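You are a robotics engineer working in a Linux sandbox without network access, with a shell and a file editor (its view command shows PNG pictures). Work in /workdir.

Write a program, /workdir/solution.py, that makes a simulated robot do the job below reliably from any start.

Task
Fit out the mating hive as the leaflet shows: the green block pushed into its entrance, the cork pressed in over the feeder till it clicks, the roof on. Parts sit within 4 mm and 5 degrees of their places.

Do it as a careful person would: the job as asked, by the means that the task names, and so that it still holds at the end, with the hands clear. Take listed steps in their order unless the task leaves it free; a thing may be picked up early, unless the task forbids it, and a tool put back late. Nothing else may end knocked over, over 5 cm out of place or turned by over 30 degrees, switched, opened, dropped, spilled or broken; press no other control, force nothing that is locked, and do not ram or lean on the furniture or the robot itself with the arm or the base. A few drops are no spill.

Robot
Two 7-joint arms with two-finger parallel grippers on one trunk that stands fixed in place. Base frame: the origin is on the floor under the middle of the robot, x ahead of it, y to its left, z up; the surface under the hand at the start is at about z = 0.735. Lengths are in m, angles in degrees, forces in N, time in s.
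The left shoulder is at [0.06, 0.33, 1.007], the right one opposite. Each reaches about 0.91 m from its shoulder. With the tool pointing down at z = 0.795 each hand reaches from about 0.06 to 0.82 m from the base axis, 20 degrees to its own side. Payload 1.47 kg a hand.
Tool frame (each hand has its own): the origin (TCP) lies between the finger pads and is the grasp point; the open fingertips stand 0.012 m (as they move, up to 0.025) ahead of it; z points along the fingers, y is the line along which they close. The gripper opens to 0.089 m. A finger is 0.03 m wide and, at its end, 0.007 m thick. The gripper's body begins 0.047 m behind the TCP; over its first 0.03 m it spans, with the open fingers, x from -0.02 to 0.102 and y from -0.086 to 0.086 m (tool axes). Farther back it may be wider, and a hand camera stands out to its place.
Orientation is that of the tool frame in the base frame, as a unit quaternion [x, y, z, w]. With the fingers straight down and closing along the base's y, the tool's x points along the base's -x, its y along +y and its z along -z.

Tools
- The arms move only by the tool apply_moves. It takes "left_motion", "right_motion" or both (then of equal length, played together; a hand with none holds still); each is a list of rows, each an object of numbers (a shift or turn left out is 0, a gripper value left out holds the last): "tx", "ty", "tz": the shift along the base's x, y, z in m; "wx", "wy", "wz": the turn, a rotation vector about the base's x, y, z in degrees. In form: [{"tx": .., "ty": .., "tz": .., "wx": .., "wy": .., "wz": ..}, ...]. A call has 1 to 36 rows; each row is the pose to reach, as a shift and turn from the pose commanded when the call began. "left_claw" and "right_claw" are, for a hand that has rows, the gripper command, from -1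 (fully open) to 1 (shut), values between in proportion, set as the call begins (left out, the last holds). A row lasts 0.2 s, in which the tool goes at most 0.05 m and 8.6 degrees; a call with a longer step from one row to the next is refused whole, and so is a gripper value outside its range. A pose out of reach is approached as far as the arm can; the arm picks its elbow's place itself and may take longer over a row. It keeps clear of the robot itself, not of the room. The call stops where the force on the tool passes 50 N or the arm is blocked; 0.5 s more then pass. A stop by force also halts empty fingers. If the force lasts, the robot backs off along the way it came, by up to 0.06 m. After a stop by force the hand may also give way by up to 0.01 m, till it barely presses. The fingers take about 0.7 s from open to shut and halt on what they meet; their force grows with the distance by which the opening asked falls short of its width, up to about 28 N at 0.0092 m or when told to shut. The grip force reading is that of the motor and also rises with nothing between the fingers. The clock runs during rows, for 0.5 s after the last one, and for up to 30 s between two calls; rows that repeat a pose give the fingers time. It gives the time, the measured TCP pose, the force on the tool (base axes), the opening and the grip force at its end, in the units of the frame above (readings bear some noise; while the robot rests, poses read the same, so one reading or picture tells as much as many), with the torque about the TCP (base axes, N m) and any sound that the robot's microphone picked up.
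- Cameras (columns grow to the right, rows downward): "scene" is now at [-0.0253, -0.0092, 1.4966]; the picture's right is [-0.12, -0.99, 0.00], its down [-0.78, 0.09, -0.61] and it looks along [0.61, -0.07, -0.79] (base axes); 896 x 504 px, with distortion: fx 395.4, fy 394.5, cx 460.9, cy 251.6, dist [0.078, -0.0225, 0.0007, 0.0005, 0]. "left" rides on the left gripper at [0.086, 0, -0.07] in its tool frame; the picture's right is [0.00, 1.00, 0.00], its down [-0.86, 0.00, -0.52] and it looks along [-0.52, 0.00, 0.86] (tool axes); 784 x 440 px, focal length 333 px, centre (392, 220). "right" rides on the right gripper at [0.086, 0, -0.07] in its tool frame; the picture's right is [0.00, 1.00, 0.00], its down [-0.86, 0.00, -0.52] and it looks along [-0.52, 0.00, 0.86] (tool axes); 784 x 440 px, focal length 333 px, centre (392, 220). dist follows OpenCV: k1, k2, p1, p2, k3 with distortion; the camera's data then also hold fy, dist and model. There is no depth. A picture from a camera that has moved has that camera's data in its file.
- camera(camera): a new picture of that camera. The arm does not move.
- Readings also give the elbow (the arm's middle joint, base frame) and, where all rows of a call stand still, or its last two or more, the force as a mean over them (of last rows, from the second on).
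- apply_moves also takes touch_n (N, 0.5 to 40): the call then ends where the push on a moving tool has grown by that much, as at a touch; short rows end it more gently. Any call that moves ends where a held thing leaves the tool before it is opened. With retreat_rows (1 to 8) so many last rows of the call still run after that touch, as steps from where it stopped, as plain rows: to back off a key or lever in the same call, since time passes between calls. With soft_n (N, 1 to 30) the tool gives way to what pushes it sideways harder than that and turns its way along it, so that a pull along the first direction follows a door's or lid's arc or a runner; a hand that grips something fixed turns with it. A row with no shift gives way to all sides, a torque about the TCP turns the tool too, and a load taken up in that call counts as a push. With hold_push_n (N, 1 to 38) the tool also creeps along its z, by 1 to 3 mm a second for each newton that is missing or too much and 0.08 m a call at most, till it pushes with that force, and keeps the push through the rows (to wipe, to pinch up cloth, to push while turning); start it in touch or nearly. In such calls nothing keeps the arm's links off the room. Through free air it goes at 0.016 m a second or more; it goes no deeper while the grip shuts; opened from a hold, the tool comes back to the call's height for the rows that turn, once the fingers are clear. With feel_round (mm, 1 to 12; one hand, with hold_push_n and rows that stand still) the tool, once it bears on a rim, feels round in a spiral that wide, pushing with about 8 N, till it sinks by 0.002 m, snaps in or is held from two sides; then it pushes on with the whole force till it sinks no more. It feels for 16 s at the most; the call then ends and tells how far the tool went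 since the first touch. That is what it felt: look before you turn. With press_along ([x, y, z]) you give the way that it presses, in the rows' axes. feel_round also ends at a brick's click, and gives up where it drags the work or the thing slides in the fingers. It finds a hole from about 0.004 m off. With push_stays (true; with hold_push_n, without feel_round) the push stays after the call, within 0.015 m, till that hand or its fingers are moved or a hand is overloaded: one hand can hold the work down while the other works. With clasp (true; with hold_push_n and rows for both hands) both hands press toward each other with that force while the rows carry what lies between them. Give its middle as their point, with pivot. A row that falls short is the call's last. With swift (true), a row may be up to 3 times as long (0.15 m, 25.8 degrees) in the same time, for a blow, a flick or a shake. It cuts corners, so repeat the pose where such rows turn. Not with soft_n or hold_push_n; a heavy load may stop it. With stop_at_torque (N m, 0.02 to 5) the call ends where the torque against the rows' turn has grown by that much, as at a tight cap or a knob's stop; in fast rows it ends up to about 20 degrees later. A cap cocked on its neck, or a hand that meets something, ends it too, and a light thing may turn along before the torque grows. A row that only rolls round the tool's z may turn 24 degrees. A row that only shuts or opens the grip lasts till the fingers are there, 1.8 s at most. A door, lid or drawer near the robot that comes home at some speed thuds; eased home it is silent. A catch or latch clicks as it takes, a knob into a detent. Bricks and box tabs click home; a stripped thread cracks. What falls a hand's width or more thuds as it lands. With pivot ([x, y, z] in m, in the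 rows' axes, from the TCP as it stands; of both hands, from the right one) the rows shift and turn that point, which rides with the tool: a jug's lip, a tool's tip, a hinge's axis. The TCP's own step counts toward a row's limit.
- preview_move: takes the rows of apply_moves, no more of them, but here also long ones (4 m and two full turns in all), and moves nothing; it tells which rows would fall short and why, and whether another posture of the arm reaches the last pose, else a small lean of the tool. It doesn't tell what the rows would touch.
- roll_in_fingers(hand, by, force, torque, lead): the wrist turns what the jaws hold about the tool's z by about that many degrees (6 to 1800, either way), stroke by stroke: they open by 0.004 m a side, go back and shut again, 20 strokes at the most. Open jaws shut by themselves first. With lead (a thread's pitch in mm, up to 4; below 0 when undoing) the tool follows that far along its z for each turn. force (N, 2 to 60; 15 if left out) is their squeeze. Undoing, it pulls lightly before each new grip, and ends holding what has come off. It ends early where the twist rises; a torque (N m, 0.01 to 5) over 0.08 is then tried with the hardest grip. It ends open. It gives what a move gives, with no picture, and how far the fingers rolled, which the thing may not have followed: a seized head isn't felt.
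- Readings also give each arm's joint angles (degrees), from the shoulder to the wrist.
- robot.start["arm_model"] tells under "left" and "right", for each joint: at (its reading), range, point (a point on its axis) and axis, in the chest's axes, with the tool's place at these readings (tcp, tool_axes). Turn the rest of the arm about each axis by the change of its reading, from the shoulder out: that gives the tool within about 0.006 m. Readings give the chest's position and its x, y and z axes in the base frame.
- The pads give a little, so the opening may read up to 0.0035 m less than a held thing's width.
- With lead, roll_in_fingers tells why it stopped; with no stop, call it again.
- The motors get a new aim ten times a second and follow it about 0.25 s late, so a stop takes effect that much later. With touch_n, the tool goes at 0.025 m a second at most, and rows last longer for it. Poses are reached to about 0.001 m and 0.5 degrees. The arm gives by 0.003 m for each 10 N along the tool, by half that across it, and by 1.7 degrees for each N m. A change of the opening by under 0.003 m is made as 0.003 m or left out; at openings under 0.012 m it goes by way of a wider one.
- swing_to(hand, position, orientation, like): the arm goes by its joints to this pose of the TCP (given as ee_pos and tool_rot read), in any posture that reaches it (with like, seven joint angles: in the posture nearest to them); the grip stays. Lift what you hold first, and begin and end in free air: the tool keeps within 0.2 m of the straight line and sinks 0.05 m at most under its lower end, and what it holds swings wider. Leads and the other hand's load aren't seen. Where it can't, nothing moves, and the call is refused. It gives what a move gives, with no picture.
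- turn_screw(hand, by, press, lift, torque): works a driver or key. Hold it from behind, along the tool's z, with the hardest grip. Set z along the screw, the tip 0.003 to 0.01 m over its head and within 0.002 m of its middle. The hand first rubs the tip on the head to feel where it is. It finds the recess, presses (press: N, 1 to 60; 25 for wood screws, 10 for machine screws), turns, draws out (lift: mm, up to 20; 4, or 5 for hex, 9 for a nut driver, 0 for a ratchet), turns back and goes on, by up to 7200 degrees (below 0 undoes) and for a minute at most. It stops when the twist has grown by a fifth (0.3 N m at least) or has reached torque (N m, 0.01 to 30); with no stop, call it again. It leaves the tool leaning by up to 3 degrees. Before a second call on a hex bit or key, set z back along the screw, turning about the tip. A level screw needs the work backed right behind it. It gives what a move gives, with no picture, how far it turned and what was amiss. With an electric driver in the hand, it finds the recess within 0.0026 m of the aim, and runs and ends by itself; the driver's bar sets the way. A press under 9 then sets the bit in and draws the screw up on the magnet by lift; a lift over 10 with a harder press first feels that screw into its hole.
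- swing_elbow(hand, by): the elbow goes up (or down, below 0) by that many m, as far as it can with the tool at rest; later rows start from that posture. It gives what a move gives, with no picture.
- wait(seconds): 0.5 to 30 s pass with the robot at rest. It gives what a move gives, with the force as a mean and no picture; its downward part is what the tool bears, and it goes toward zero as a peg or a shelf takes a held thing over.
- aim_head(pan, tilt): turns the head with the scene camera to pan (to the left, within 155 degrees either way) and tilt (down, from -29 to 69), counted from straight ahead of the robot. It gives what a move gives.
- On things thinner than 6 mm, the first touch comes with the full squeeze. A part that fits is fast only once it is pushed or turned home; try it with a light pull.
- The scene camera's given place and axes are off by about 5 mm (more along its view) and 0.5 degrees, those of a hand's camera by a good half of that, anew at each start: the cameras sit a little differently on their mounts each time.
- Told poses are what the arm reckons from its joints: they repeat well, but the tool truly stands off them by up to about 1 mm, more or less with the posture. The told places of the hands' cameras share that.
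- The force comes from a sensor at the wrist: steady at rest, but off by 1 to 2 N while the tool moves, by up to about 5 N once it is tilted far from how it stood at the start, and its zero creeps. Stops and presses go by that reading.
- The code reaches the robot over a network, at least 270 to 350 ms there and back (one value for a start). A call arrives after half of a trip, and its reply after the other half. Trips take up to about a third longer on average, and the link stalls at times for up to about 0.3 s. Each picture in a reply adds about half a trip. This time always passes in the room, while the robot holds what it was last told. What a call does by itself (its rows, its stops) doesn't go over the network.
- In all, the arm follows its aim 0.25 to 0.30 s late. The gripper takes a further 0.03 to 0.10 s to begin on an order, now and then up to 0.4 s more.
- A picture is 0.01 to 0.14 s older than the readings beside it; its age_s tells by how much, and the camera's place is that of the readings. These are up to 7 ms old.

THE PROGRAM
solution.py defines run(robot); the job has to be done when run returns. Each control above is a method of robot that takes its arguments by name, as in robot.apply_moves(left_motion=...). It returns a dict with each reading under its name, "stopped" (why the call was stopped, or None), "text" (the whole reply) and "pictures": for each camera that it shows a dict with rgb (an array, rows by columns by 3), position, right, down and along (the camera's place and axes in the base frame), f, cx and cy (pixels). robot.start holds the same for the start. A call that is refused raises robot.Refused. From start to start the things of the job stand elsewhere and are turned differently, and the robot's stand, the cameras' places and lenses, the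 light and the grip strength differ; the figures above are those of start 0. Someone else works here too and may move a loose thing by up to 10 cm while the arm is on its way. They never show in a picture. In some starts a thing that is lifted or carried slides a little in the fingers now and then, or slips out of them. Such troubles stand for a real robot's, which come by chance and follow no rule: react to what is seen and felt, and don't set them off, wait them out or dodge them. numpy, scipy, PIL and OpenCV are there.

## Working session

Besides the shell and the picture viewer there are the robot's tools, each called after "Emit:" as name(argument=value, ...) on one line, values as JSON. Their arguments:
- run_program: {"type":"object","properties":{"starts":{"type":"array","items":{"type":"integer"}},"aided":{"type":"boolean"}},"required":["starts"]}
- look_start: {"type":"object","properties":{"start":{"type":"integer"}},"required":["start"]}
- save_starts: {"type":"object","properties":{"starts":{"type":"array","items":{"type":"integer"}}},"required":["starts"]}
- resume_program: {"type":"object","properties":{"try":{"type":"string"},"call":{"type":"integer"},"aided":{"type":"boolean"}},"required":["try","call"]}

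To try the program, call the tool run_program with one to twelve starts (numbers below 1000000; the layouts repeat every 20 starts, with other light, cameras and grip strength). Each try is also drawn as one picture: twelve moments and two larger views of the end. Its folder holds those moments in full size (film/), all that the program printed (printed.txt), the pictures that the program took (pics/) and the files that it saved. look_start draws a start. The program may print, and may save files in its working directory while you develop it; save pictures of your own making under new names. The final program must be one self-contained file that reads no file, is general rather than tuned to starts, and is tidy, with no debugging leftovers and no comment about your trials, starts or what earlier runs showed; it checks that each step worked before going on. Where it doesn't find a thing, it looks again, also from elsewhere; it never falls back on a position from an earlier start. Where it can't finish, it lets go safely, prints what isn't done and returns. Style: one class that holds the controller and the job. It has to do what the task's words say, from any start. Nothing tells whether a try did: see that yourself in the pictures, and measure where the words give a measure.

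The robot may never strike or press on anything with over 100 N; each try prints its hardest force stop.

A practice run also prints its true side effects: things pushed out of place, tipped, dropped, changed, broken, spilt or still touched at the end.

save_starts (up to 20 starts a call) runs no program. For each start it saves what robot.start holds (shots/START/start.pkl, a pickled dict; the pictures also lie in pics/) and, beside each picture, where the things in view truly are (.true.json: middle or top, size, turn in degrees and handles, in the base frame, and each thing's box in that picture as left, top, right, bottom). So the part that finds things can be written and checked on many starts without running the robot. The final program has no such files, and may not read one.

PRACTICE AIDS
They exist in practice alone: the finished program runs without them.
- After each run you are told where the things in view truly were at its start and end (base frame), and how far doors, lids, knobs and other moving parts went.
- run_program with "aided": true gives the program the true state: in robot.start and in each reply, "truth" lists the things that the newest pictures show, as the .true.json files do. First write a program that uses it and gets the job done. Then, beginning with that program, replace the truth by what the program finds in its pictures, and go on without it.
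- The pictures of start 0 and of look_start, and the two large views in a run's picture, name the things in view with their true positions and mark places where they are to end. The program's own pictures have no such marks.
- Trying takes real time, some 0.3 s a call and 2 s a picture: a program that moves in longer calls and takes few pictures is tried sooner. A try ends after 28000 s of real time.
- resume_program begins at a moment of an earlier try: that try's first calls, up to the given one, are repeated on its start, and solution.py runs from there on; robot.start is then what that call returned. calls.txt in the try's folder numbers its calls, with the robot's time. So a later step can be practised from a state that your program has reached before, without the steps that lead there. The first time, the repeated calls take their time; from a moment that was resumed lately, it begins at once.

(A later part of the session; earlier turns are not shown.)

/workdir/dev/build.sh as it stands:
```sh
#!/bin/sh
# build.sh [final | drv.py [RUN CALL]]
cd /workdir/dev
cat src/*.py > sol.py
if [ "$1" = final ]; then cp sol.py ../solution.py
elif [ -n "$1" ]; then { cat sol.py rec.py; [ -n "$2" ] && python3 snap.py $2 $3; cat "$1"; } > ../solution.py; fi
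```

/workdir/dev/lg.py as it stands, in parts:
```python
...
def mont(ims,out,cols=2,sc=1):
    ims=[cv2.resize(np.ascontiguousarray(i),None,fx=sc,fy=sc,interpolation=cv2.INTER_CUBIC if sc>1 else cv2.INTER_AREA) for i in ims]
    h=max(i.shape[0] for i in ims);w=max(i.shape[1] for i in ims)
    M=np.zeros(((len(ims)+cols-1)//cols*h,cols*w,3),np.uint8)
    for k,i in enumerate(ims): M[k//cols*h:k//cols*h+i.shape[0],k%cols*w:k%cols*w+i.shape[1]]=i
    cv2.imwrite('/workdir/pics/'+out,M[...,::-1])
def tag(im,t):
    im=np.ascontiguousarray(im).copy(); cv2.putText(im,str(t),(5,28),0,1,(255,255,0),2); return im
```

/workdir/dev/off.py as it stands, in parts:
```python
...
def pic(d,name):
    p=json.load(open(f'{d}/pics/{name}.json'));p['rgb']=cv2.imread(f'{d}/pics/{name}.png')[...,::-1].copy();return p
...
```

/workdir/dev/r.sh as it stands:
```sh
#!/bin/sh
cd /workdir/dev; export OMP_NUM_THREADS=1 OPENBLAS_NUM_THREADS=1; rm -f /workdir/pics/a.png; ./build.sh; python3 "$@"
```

Emit:
run_program(starts=[132,133,134,137,138,140,141,142,143,144,155,159])

```text
start 132: the program ran to its end; ended at 637 s after 253 calls; force stops 0; side effects: none; picture: runs/046_start132/film.png
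truly, at the start (base frame, m): hive box middle [0.475, -0.211, 0.798], turned -82.0 degrees; wax frame middle [0.48, 0.144, 0.801], turned -90.0 degrees; wax frame middle [0.48, 0.102, 0.801], turned -90.0 degrees; wax frame middle [0.48, 0.06, 0.801], turned -90.0 degrees; wax frame middle [0.48, 0.018, 0.801], turned -90.0 degrees; queen excluder middle [0.48, -0.028, 0.796], turned -90.0 degrees; feeder tub middle [0.268, 0.162, 0.786], turned -93.0 degrees; entrance block middle [0.265, -0.01, 0.746], turned 175.0 degrees; crown board middle [0.273, -0.265, 0.747], turned -95.0 degrees; hive roof middle [0.436, -0.66, 0.776], turned 1.0 degrees; cork middle [0.341, 0.044, 0.747], turned 6.0 degrees; hive leaflet middle [0.716, -0.216, 0.868], turned -87.0 degrees
truly, at the end (base frame, m): hive box middle [0.476, -0.211, 0.798], turned -82.0 degrees; feeder tub middle [0.507, -0.285, 0.798], turned -81.0 degrees; entrance block middle [0.42, -0.185, 0.758], turned -82.0 degrees; crown board middle [0.496, -0.208, 0.865], turned -82.0 degrees; hive roof middle [0.495, -0.208, 0.888], turned -82.0 degrees; cork middle [0.507, -0.285, 0.865], turned -60.0 degrees
Trying again: the feeder slipped out of the fingers.

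start 133: the program ran to its end; ended at 590 s after 235 calls; force stops 0; side effects: none; picture: runs/046_start133/film.png
truly, at the start (base frame, m): hive box middle [0.545, -0.095, 0.798], turned -97.0 degrees; wax frame middle [0.58, 0.244, 0.801], turned -90.0 degrees; wax frame middle [0.58, 0.202, 0.801], turned -90.0 degrees; wax frame middle [0.58, 0.16, 0.801], turned -90.0 degrees; wax frame middle [0.58, 0.118, 0.801], turned -90.0 degrees; queen excluder middle [0.58, 0.072, 0.796], turned -90.0 degrees; feeder tub middle [0.604, 0.366, 0.786], turned 47.0 degrees; entrance block middle [0.395, 0.026, 0.746], turned 26.0 degrees; crown board middle [0.374, -0.186, 0.747], turned -88.0 degrees; hive roof middle [0.591, -0.459, 0.776], turned 90.0 degrees; cork middle [0.353, 0.137, 0.747], turned -40.0 degrees
truly, at the end (base frame, m): hive box middle [0.541, -0.095, 0.798], turned -97.0 degrees; feeder tub middle [0.552, -0.172, 0.798], turned -97.0 degrees; entrance block middle [0.495, -0.054, 0.758], turned -97.0 degrees; crown board middle [0.56, -0.096, 0.865], turned -97.0 degrees; hive roof middle [0.559, -0.099, 0.888], turned 83.0 degrees; cork middle [0.551, -0.173, 0.865], turned -131.0 degrees

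start 134: the program ran to its end; ended at 759 s after 289 calls; force stops 0; side effects: none; picture: runs/046_start134/film.png
truly, at the start (base frame, m): hive box middle [0.514, -0.186, 0.798], turned 80.0 degrees; wax frame middle [0.53, 0.244, 0.801], turned -90.0 degrees; wax frame middle [0.53, 0.202, 0.801], turned -90.0 degrees; wax frame middle [0.53, 0.16, 0.801], turned -90.0 degrees; wax frame middle [0.53, 0.118, 0.801], turned -90.0 degrees; queen excluder middle [0.53, 0.072, 0.796], turned -90.0 degrees; feeder tub middle [0.36, 0.267, 0.786], turned -119.0 degrees; entrance block middle [0.407, 0.129, 0.746], turned -56.0 degrees; crown board middle [0.325, -0.178, 0.747], turned -92.0 degrees; hive roof middle [0.597, -0.549, 0.776], turned -169.0 degrees; cork middle [0.588, 0.003, 0.747], turned 171.0 degrees
truly, at the end (base frame, m): hive box middle [0.512, -0.187, 0.798], turned 79.0 degrees; crown board middle [0.493, -0.183, 0.865], turned 79.0 degrees; hive roof middle [0.493, -0.183, 0.888], turned -101.0 degrees; cork middle [0.508, -0.108, 0.865], turned 132.0 degrees
Trying again: the feeder slipped out of the fingers.
Trying again: the board slipped out of the fingers.

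start 137: the program ran to its end; ended at 479 s after 207 calls; force stops 0; side effects: none; picture: runs/046_start137/film.png
truly, at the start (base frame, m): hive box middle [0.483, -0.295, 0.798], turned -81.0 degrees; wax frame middle [0.48, 0.144, 0.801], turned -90.0 degrees; wax frame middle [0.48, 0.102, 0.801], turned -90.0 degrees; wax frame middle [0.48, 0.06, 0.801], turned -90.0 degrees; wax frame middle [0.48, 0.018, 0.801], turned -90.0 degrees; queen excluder middle [0.48, -0.028, 0.796], turned -90.0 degrees; feeder tub middle [0.305, 0.141, 0.786], turned -172.0 degrees; entrance block middle [0.334, -0.076, 0.746], turned 158.0 degrees; crown board middle [0.282, -0.282, 0.747], turned -101.0 degrees; hive roof middle [0.402, -0.638, 0.776], turned 4.0 degrees; cork middle [0.259, 0.036, 0.747], turned 109.0 degrees; hive leaflet middle [0.72, -0.338, 0.868], turned -95.0 degrees
truly, at the end (base frame, m): hive box middle [0.485, -0.294, 0.798], turned -80.0 degrees; wax frame middle [0.497, -0.242, 0.803], turned -81.0 degrees; wax frame middle [0.502, -0.276, 0.803], turned -81.0 degrees; wax frame middle [0.508, -0.309, 0.803], turned -81.0 degrees; queen excluder middle [0.512, -0.334, 0.798], turned -80.0 degrees; entrance block middle [0.428, -0.268, 0.758], turned -81.0 degrees; crown board middle [0.505, -0.291, 0.865], turned -80.0 degrees; hive roof middle [0.504, -0.291, 0.888], turned 99.0 degrees

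start 138: the program ran to its end; ended at 1245 s after 490 calls; force stops 0; side effects: none; picture: runs/046_start138/film.png
truly, at the start (base frame, m): hive box middle [0.46, -0.132, 0.798], turned -89.0 degrees; wax frame middle [0.48, 0.194, 0.801], turned -90.0 degrees; wax frame middle [0.48, 0.152, 0.801], turned -90.0 degrees; wax frame middle [0.48, 0.11, 0.801], turned -90.0 degrees; wax frame middle [0.48, 0.068, 0.801], turned -90.0 degrees; queen excluder middle [0.48, 0.022, 0.796], turned -90.0 degrees; feeder tub middle [0.268, 0.187, 0.786], turned -138.0 degrees; entrance block middle [0.528, 0.275, 0.746], turned 138.0 degrees; crown board middle [0.268, -0.184, 0.747], turned -91.0 degrees; hive roof middle [0.453, -0.491, 0.776], turned 41.0 degrees; cork middle [0.344, 0.022, 0.747], turned 95.0 degrees; hive leaflet middle [0.735, -0.282, 0.868], turned -89.0 degrees
truly, at the end (base frame, m): hive box middle [0.461, -0.133, 0.798], turned -89.0 degrees; entrance block middle [0.41, -0.1, 0.758], turned -89.0 degrees; crown board middle [0.482, -0.133, 0.865], turned -89.0 degrees; hive roof middle [0.482, -0.133, 0.888], turned -89.0 degrees; cork middle [0.483, -0.21, 0.865], turned 76.0 degrees
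Trying again: the fingers met something on their way to the block.
Trying again: the frame 1 slipped out of the fingers.
Trying again: the cork slipped out of the fingers.
Trying again: the cork isn't where it was.
Trying again: the fingers missed the cork.
Trying again: the fingers missed the cork.
Trying again: the fingers missed the cork.
Trying again: the cork doesn't click.

start 140: the program ran to its end; ended at 537 s after 228 calls; force stops 0; side effects: none; picture: runs/046_start140/film.png
truly, at the start (base frame, m): hive box middle [0.609, -0.225, 0.798], turned -85.0 degrees; wax frame middle [0.63, 0.144, 0.801], turned -90.0 degrees; wax frame middle [0.63, 0.102, 0.801], turned -90.0 degrees; wax frame middle [0.63, 0.06, 0.801], turned -90.0 degrees; wax frame middle [0.63, 0.018, 0.801], turned -90.0 degrees; queen excluder middle [0.63, -0.028, 0.796], turned -90.0 degrees; feeder tub middle [0.418, 0.251, 0.786], turned -99.0 degrees; entrance block middle [0.579, 0.287, 0.746], turned 90.0 degrees; crown board middle [0.42, -0.288, 0.747], turned -85.0 degrees; hive roof middle [0.623, -0.528, 0.776], turned 73.0 degrees; cork middle [0.374, -0.068, 0.747], turned 85.0 degrees
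truly, at the end (base frame, m): hive box middle [0.61, -0.223, 0.798], turned -86.0 degrees; wax frame middle [0.625, -0.139, 0.803], turned -86.0 degrees; wax frame middle [0.628, -0.172, 0.803], turned -86.0 degrees; entrance block middle [0.557, -0.192, 0.758], turned -86.0 degrees; crown board middle [0.631, -0.222, 0.865], turned -86.0 degrees; hive roof middle [0.632, -0.221, 0.888], turned -86.0 degrees

start 141: the program ran to its end; ended at 540 s after 210 calls; force stops 0; side effects: none; picture: runs/046_start141/film.png
truly, at the start (base frame, m): hive box middle [0.518, -0.163, 0.798], turned -97.0 degrees; wax frame middle [0.53, 0.244, 0.801], turned -90.0 degrees; wax frame middle [0.53, 0.202, 0.801], turned -90.0 degrees; wax frame middle [0.53, 0.16, 0.801], turned -90.0 degrees; wax frame middle [0.53, 0.118, 0.801], turned -90.0 degrees; queen excluder middle [0.53, 0.072, 0.796], turned -90.0 degrees; feeder tub middle [0.375, 0.103, 0.786], turned -157.0 degrees; entrance block middle [0.565, 0.006, 0.746], turned -20.0 degrees; crown board middle [0.332, -0.162, 0.747], turned -95.0 degrees; hive roof middle [0.484, -0.431, 0.776], turned 0.0 degrees; cork middle [0.45, 0.001, 0.747], turned 114.0 degrees; hive leaflet middle [0.742, -0.068, 0.868], turned -90.0 degrees
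truly, at the end (base frame, m): hive box middle [0.518, -0.187, 0.798], turned -97.0 degrees; wax frame middle [0.53, 0.244, 0.801], turned -90.0 degrees; wax frame middle [0.53, 0.202, 0.801], turned -90.0 degrees; wax frame middle [0.53, 0.16, 0.801], turned -90.0 degrees; wax frame middle [0.53, 0.118, 0.801], turned -90.0 degrees; queen excluder middle [0.533, -0.234, 0.798], turned -96.0 degrees; feeder tub middle [0.528, -0.265, 0.798], turned 84.0 degrees; entrance block middle [0.471, -0.146, 0.758], turned -96.0 degrees; crown board middle [0.332, -0.162, 0.747], turned -95.0 degrees; hive roof middle [0.484, -0.431, 0.776], turned 0.0 degrees; cork middle [0.45, 0.001, 0.747], turned 114.0 degrees
Trying again: the hive isn't where it was.
Trying again: the hive isn't where it was.
Trying again: the hive isn't where it was.
Trying again: the hive isn't where it was.
Trying again: the hive isn't where it was.
Trying again: the hive isn't where it was.
Trying again: the hive isn't where it was.
Stopped: the hive isn't where it was. Not fitted: feeder, frame 1, frame 2, frame 3, frame 4, board, cork, roof.

start 142: the program ran to its end; ended at 602 s after 243 calls; force stops 0; side effects: none; picture: runs/046_start142/film.png
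truly, at the start (base frame, m): hive box middle [0.568, -0.154, 0.798], turned 98.0 degrees; wax frame middle [0.58, 0.294, 0.801], turned -90.0 degrees; wax frame middle [0.58, 0.252, 0.801], turned -90.0 degrees; wax frame middle [0.58, 0.21, 0.801], turned -90.0 degrees; wax frame middle [0.58, 0.168, 0.801], turned -90.0 degrees; queen excluder middle [0.58, 0.122, 0.796], turned -90.0 degrees; feeder tub middle [0.368, 0.252, 0.786], turned -90.0 degrees; entrance block middle [0.356, 0.132, 0.746], turned -27.0 degrees; crown board middle [0.365, -0.084, 0.747], turned -92.0 degrees; hive roof middle [0.49, -0.459, 0.776], turned 17.0 degrees; cork middle [0.625, 0.034, 0.747], turned -79.0 degrees; hive leaflet middle [0.832, -0.12, 0.868], turned -83.0 degrees
truly, at the end (base frame, m): hive box middle [0.567, -0.156, 0.798], turned 97.0 degrees; crown board middle [0.547, -0.159, 0.865], turned 97.0 degrees; hive roof middle [0.547, -0.159, 0.888], turned 97.0 degrees; cork middle [0.537, -0.082, 0.865], turned -90.0 degrees

start 143: the program ran to its end; ended at 619 s after 254 calls; force stops 0; side effects: none; picture: runs/046_start143/film.png
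truly, at the start (base frame, m): hive box middle [0.582, -0.171, 0.798], turned -83.0 degrees; wax frame middle [0.58, 0.194, 0.801], turned -90.0 degrees; wax frame middle [0.58, 0.152, 0.801], turned -90.0 degrees; wax frame middle [0.58, 0.11, 0.801], turned -90.0 degrees; wax frame middle [0.58, 0.068, 0.801], turned -90.0 degrees; queen excluder middle [0.58, 0.022, 0.796], turned -90.0 degrees; feeder tub middle [0.468, 0.241, 0.786], turned 167.0 degrees; entrance block middle [0.39, 0.087, 0.746], turned -145.0 degrees; crown board middle [0.392, -0.124, 0.747], turned -83.0 degrees; hive roof middle [0.508, -0.503, 0.776], turned -148.0 degrees; cork middle [0.686, 0.141, 0.747], turned 53.0 degrees; hive leaflet middle [0.804, -0.226, 0.868], turned -92.0 degrees
truly, at the end (base frame, m): hive box middle [0.582, -0.17, 0.798], turned -83.0 degrees; entrance block middle [0.527, -0.142, 0.758], turned -83.0 degrees; crown board middle [0.602, -0.168, 0.865], turned -83.0 degrees; hive roof middle [0.601, -0.167, 0.888], turned 97.0 degrees; cork middle [0.611, -0.244, 0.865], turned -81.0 degrees
Trying again: the fingers missed the block.

start 144: the program ran to its end; ended at 704 s after 280 calls; force stops 0; side effects: none; picture: runs/046_start144/film.png
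truly, at the start (base frame, m): hive box middle [0.578, -0.254, 0.798], turned -99.0 degrees; wax frame middle [0.58, 0.144, 0.801], turned -90.0 degrees; wax frame middle [0.58, 0.102, 0.801], turned -90.0 degrees; wax frame middle [0.58, 0.06, 0.801], turned -90.0 degrees; wax frame middle [0.58, 0.018, 0.801], turned -90.0 degrees; queen excluder middle [0.58, -0.028, 0.796], turned -90.0 degrees; feeder tub middle [0.416, 0.128, 0.786], turned 85.0 degrees; entrance block middle [0.588, 0.249, 0.746], turned 63.0 degrees; crown board middle [0.382, -0.272, 0.747], turned -93.0 degrees; hive roof middle [0.573, -0.568, 0.776], turned -162.0 degrees; cork middle [0.352, -0.081, 0.747], turned -178.0 degrees
truly, at the end (base frame, m): hive box middle [0.581, -0.252, 0.798], turned -99.0 degrees; wax frame middle [0.614, -0.173, 0.803], turned -99.0 degrees; entrance block middle [0.536, -0.21, 0.758], turned -99.0 degrees; crown board middle [0.601, -0.256, 0.865], turned -99.0 degrees; hive roof middle [0.601, -0.255, 0.888], turned 81.0 degrees; cork middle [0.589, -0.332, 0.865], turned 73.0 degrees
Trying again: the frame 1 slipped out of the fingers.
Trying again: the frame 2 slipped out of the fingers.

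start 155: the program ran to its end; ended at 492 s after 215 calls; force stops 0; side effects: none; picture: runs/046_start155/film.png
truly, at the start (base frame, m): hive box middle [0.541, -0.203, 0.798], turned 89.0 degrees; wax frame middle [0.53, 0.144, 0.801], turned -90.0 degrees; wax frame middle [0.53, 0.102, 0.801], turned -90.0 degrees; wax frame middle [0.53, 0.06, 0.801], turned -90.0 degrees; wax frame middle [0.53, 0.018, 0.801], turned -90.0 degrees; queen excluder middle [0.53, -0.028, 0.796], turned -90.0 degrees; feeder tub middle [0.324, 0.189, 0.786], turned 36.0 degrees; entrance block middle [0.324, -0.056, 0.746], turned 74.0 degrees; crown board middle [0.333, -0.222, 0.747], turned 100.0 degrees; hive roof middle [0.419, -0.492, 0.776], turned -8.0 degrees; cork middle [0.412, 0.021, 0.747], turned -171.0 degrees; hive leaflet middle [0.793, -0.258, 0.868], turned -94.0 degrees
truly, at the end (base frame, m): hive box middle [0.542, -0.207, 0.798], turned 75.0 degrees; wax frame middle [0.528, -0.183, 0.803], turned -106.0 degrees; wax frame middle [0.519, -0.216, 0.803], turned -106.0 degrees; wax frame middle [0.51, -0.249, 0.803], turned -106.0 degrees; wax frame middle [0.501, -0.281, 0.803], turned -106.0 degrees; queen excluder middle [0.535, -0.159, 0.798], turned -105.0 degrees; feeder tub middle [0.545, -0.127, 0.798], turned 74.0 degrees; entrance block middle [0.582, -0.254, 0.758], turned 74.0 degrees; crown board middle [0.523, -0.201, 0.865], turned 75.0 degrees; hive roof middle [0.523, -0.201, 0.888], turned 75.0 degrees; cork middle [0.543, -0.127, 0.865], turned 2.0 degrees

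start 159: the program ran to its end; ended at 756 s after 291 calls; force stops 0; side effects: none; picture: runs/046_start159/film.png
truly, at the start (base frame, m): hive box middle [0.534, -0.173, 0.798], turned -84.0 degrees; wax frame middle [0.53, 0.244, 0.801], turned -90.0 degrees; wax frame middle [0.53, 0.202, 0.801], turned -90.0 degrees; wax frame middle [0.53, 0.16, 0.801], turned -90.0 degrees; wax frame middle [0.53, 0.118, 0.801], turned -90.0 degrees; queen excluder middle [0.53, 0.072, 0.796], turned -90.0 degrees; feeder tub middle [0.365, 0.217, 0.786], turned -21.0 degrees; entrance block middle [0.344, 0.081, 0.746], turned -12.0 degrees; crown board middle [0.324, -0.139, 0.747], turned -93.0 degrees; hive roof middle [0.43, -0.434, 0.776], turned -19.0 degrees; cork middle [0.618, -0.014, 0.747], turned 90.0 degrees
truly, at the end (base frame, m): hive box middle [0.536, -0.17, 0.798], turned -83.0 degrees; entrance block middle [0.481, -0.141, 0.758], turned -83.0 degrees; crown board middle [0.556, -0.168, 0.865], turned -84.0 degrees; hive roof middle [0.556, -0.169, 0.888], turned -83.0 degrees; cork middle [0.564, -0.244, 0.865], turned 119.0 degrees
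Trying again: the fingers missed the block.
Trying again: the feeder slipped out of the fingers.
```

```bash
cd /workdir; ls runs/046_start141 | head; ls runs/046_start141/pics | wc -l; grep -n "camera" runs/046_start141/calls.txt | head -80 | cut -c1-120; cat dev/off.py; cat dev/lg.py | head -60
```

```text
calls.txt
film
film.png
pics
printed.txt
solution.py
98
5:5 15.1 s camera
7:7 18.6 s camera
9:9 21.7 s camera
12:12 32.4 s camera
14:14 34.8 s camera
16:16 68.4 s camera
25:25 85.3 s camera
27:27 92.6 s camera
33:33 111.7 s camera
43:43 141.8 s camera
50:50 166.2 s camera
53:53 175.7 s camera
63:63 193.5 s camera
67:67 207.2 s camera
73:73 220.1 s camera
82:82 240.8 s camera
86:86 256.0 s camera
92:92 271.5 s camera
95:95 279.2 s camera
99:99 286.0 s camera
103:103 291.2 s camera
108:108 306.2 s camera
111:111 313.9 s camera
115:115 320.8 s camera
119:119 325.9 s camera
124:124 342.7 s camera
127:127 350.3 s camera
131:131 357.1 s camera
135:135 361.9 s camera
140:140 377.5 s camera
143:143 385.1 s camera
147:147 392.1 s camera
151:151 398.6 s camera
156:156 413.9 s camera
159:159 421.6 s camera
163:163 428.6 s camera
167:167 433.6 s camera
173:173 451.4 s camera
176:176 459.2 s camera
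180:180 466.2 s camera
184:184 471.2 s camera
189:189 486.1 s camera
192:192 493.7 s camera
196:196 500.9 s camera
200:200 506.2 s camera
205:205 523.3 s camera
"""offline rebuild of a final-build try from its pictures"""
import json,glob,os
from sol import *
import sol
np.set_printoptions(suppress=True,linewidth=170,precision=1)
def six(T): return '[%.1f %.1f %.1f | %.1f %.1f %.1f]'%(*T[:3,3],*turn_of(T))
def pic(d,name):
    p=json.load(open(f'{d}/pics/{name}.json'));p['rgb']=cv2.imread(f'{d}/pics/{name}.png')[...,::-1].copy();return p
class Off(HiveFitter):
    def __init__(s,d):
        s.d=d;s.names=[os.path.basename(f)[:-4] for f in sorted(glob.glob(d+'/pics/*.png'))]
        s.things=make_things();s.parts=[t for t in s.things.values() if t.seats]
        s.hive,s.rack,s.leaflet=(s.things[n] for n in('hive','rack','leaflet'))
        s.hands=[Record(side=a,out=o,offset=np.zeros(3),mount=np.eye(4),holds=None,doubts=False,told=np.zeros(3),opening=OPEN) for a,o in(('left',1),('right',-1))]
        s.balances={c:colour_balance(pic(d,'000_'+c)) for c in('scene','left','right')}
        s.snags=[];V={}
        for h in s.hands:
            V[h.side]=[s.v(n) for n in [n for n in s.names if h.side in n][:3]];s.calibrate(h,V[h.side])
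        s.first=V['left']+V['right']
        for t in s.things.values():
            if t is not s.leaflet and not t.base: s.locate(t,s.first)
        s.locate_leaflet([s.v('000_scene')]+s.first);s.chart_ground(s.first)
    def v(s,n):
        if isinstance(n,int): n=[x for x in s.names if int(x[:3])==n][0]
        return s.view_of(n[4:],pic(s.d,n))
import pickle,cv2,numpy as np,glob
from scipy.spatial.transform import Rotation as Rot
def folder(run):
    a,*b=str(run).split('.')
    return glob.glob(f'/workdir/runs/{int(a):03d}_start'+(b[0] if b else '*'))[0]
def raw(d): return sum((pickle.load(open(f,'rb')) for f in sorted(glob.glob(d+'/log*.pkl'))),[])
def load(run):
    L=raw(folder(run))
    for n,kw,o in L:
        for c,p in o['pictures'].items(): p['rgb']=cv2.imdecode(p['rgb'],1)
    return L
def mont(ims,out,cols=2,sc=1):
    ims=[cv2.resize(np.ascontiguousarray(i),None,fx=sc,fy=sc,interpolation=cv2.INTER_CUBIC if sc>1 else cv2.INTER_AREA) for i in ims]
    h=max(i.shape[0] for i in ims);w=max(i.shape[1] for i in ims)
    M=np.zeros(((len(ims)+cols-1)//cols*h,cols*w,3),np.uint8)
    for k,i in enumerate(ims): M[k//cols*h:k//cols*h+i.shape[0],k%cols*w:k%cols*w+i.shape[1]]=i
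    cv2.imwrite('/workdir/pics/'+out,M[...,::-1])
def tag(im,t):
    im=np.ascontiguousarray(im).copy(); cv2.putText(im,str(t),(5,28),0,1,(255,255,0),2); return im
```

View /workdir/runs/046_start141/film.png

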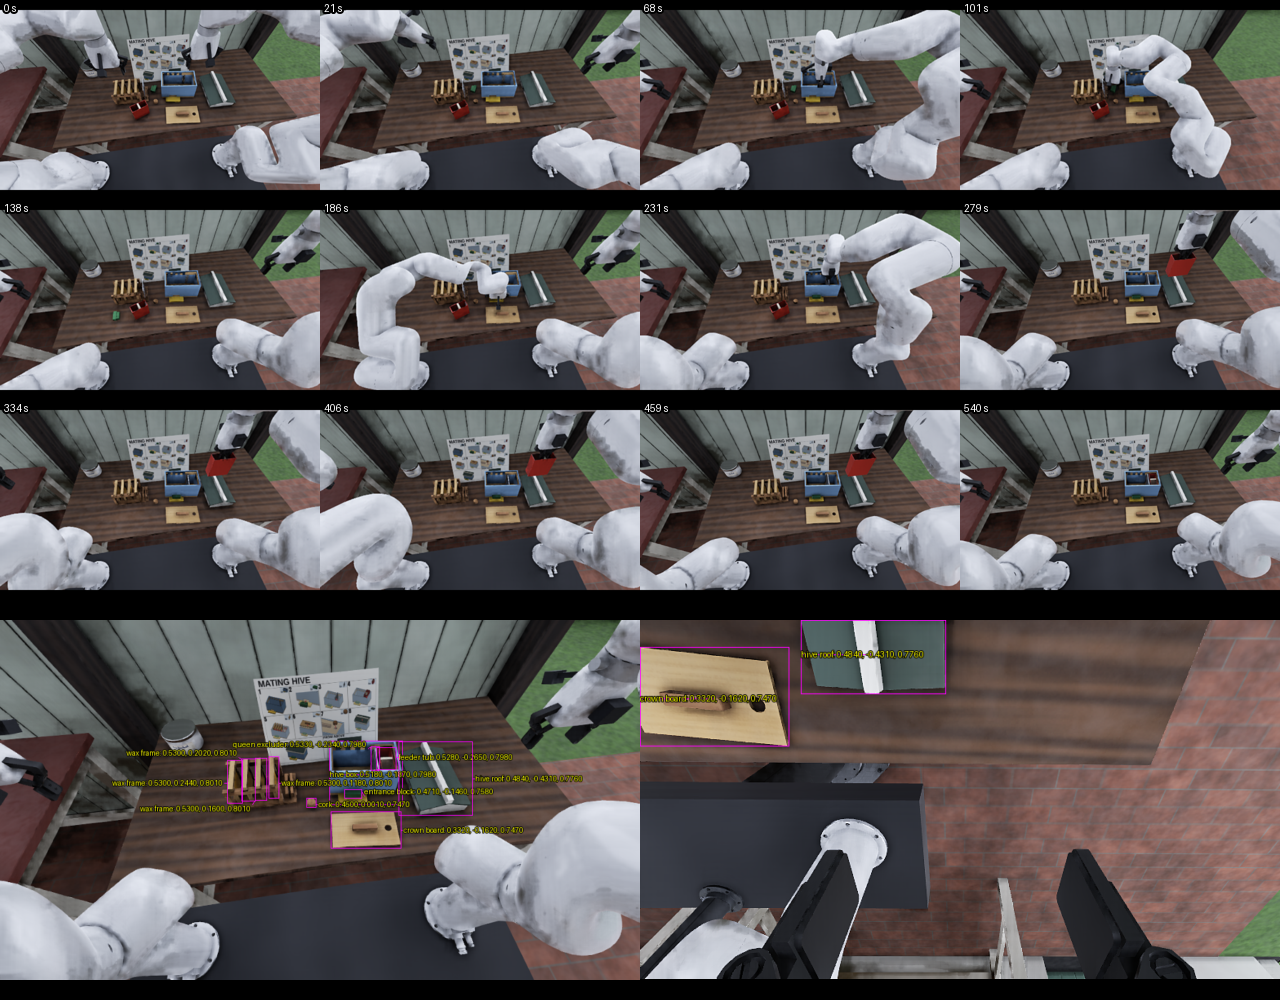

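```bash
cd /workdir/dev; ls ../runs/046_start141/pics/*.png | xargs -n1 basename | tr '\n' ' '; sed -n 80,115p ../runs/046_start141/calls.txt | cut -c1-100; cat > x.py <<'E'
from off import *
from lg import mont,tag
d='/workdir/runs/046_start141'
names=[os.path.basename(f)[:-4] for f in sorted(glob.glob(d+'/pics/*.png'))]
print(len(names))
sel=[n for n in names if 'scene' not in n][16:24]
mont([tag(pic(d,n)['rgb'],n) for n in sel],'x.png',2,0.8)
E
./r.sh x.py
```

```text
000_left.png 000_right.png 000_scene.png 007_scene.png 009_left.png 012_left.png 016_right.png 018_right.png 022_right.png 033_right.png 036_right.png 044_right.png 057_left.png 066_left.png 070_left.png 081_left.png 086_right.png 093_right.png 103_right.png 108_right.png 115_right.png 119_scene.png 123_left.png 127_left.png 133_right.png 137_scene.png 141_left.png 145_left.png 151_right.png 154_scene.png 158_left.png 162_left.png 168_right.png 171_scene.png 175_left.png 179_left.png 185_right.png 188_scene.png 192_left.png 196_left.png 203_right.png 206_scene.png 210_left.png 214_left.png 220_right.png 223_scene.png 227_left.png 231_left.png 237_right.png 80 237.5 s apply_moves
81 240.4 s apply_moves
82 240.8 s camera
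83 245.4 s apply_moves
84 250.0 s swing_to
85 255.6 s apply_moves
86 256.0 s camera
87 258.8 s apply_moves
88 262.5 s apply_moves
89 264.1 s apply_moves
90 266.6 s apply_moves
91 271.2 s apply_moves
92 271.5 s camera
93 275.2 s apply_moves
94 278.9 s apply_moves
95 279.2 s camera
96 281.2 s apply_moves
97 284.2 s apply_moves
98 285.6 s apply_moves
99 286.0 s camera
100 287.3 s apply_moves
101 289.2 s apply_moves
102 290.9 s apply_moves
103 291.2 s camera
104 295.2 s apply_moves
105 298.3 s apply_moves
106 302.1 s apply_moves
107 305.8 s apply_moves
108 306.2 s camera
109 309.8 s apply_moves
110 313.5 s apply_moves
111 313.9 s camera
112 315.8 s apply_moves
113 318.7 s apply_moves
114 320.5 s apply_moves
115 320.8 s camera
49
```

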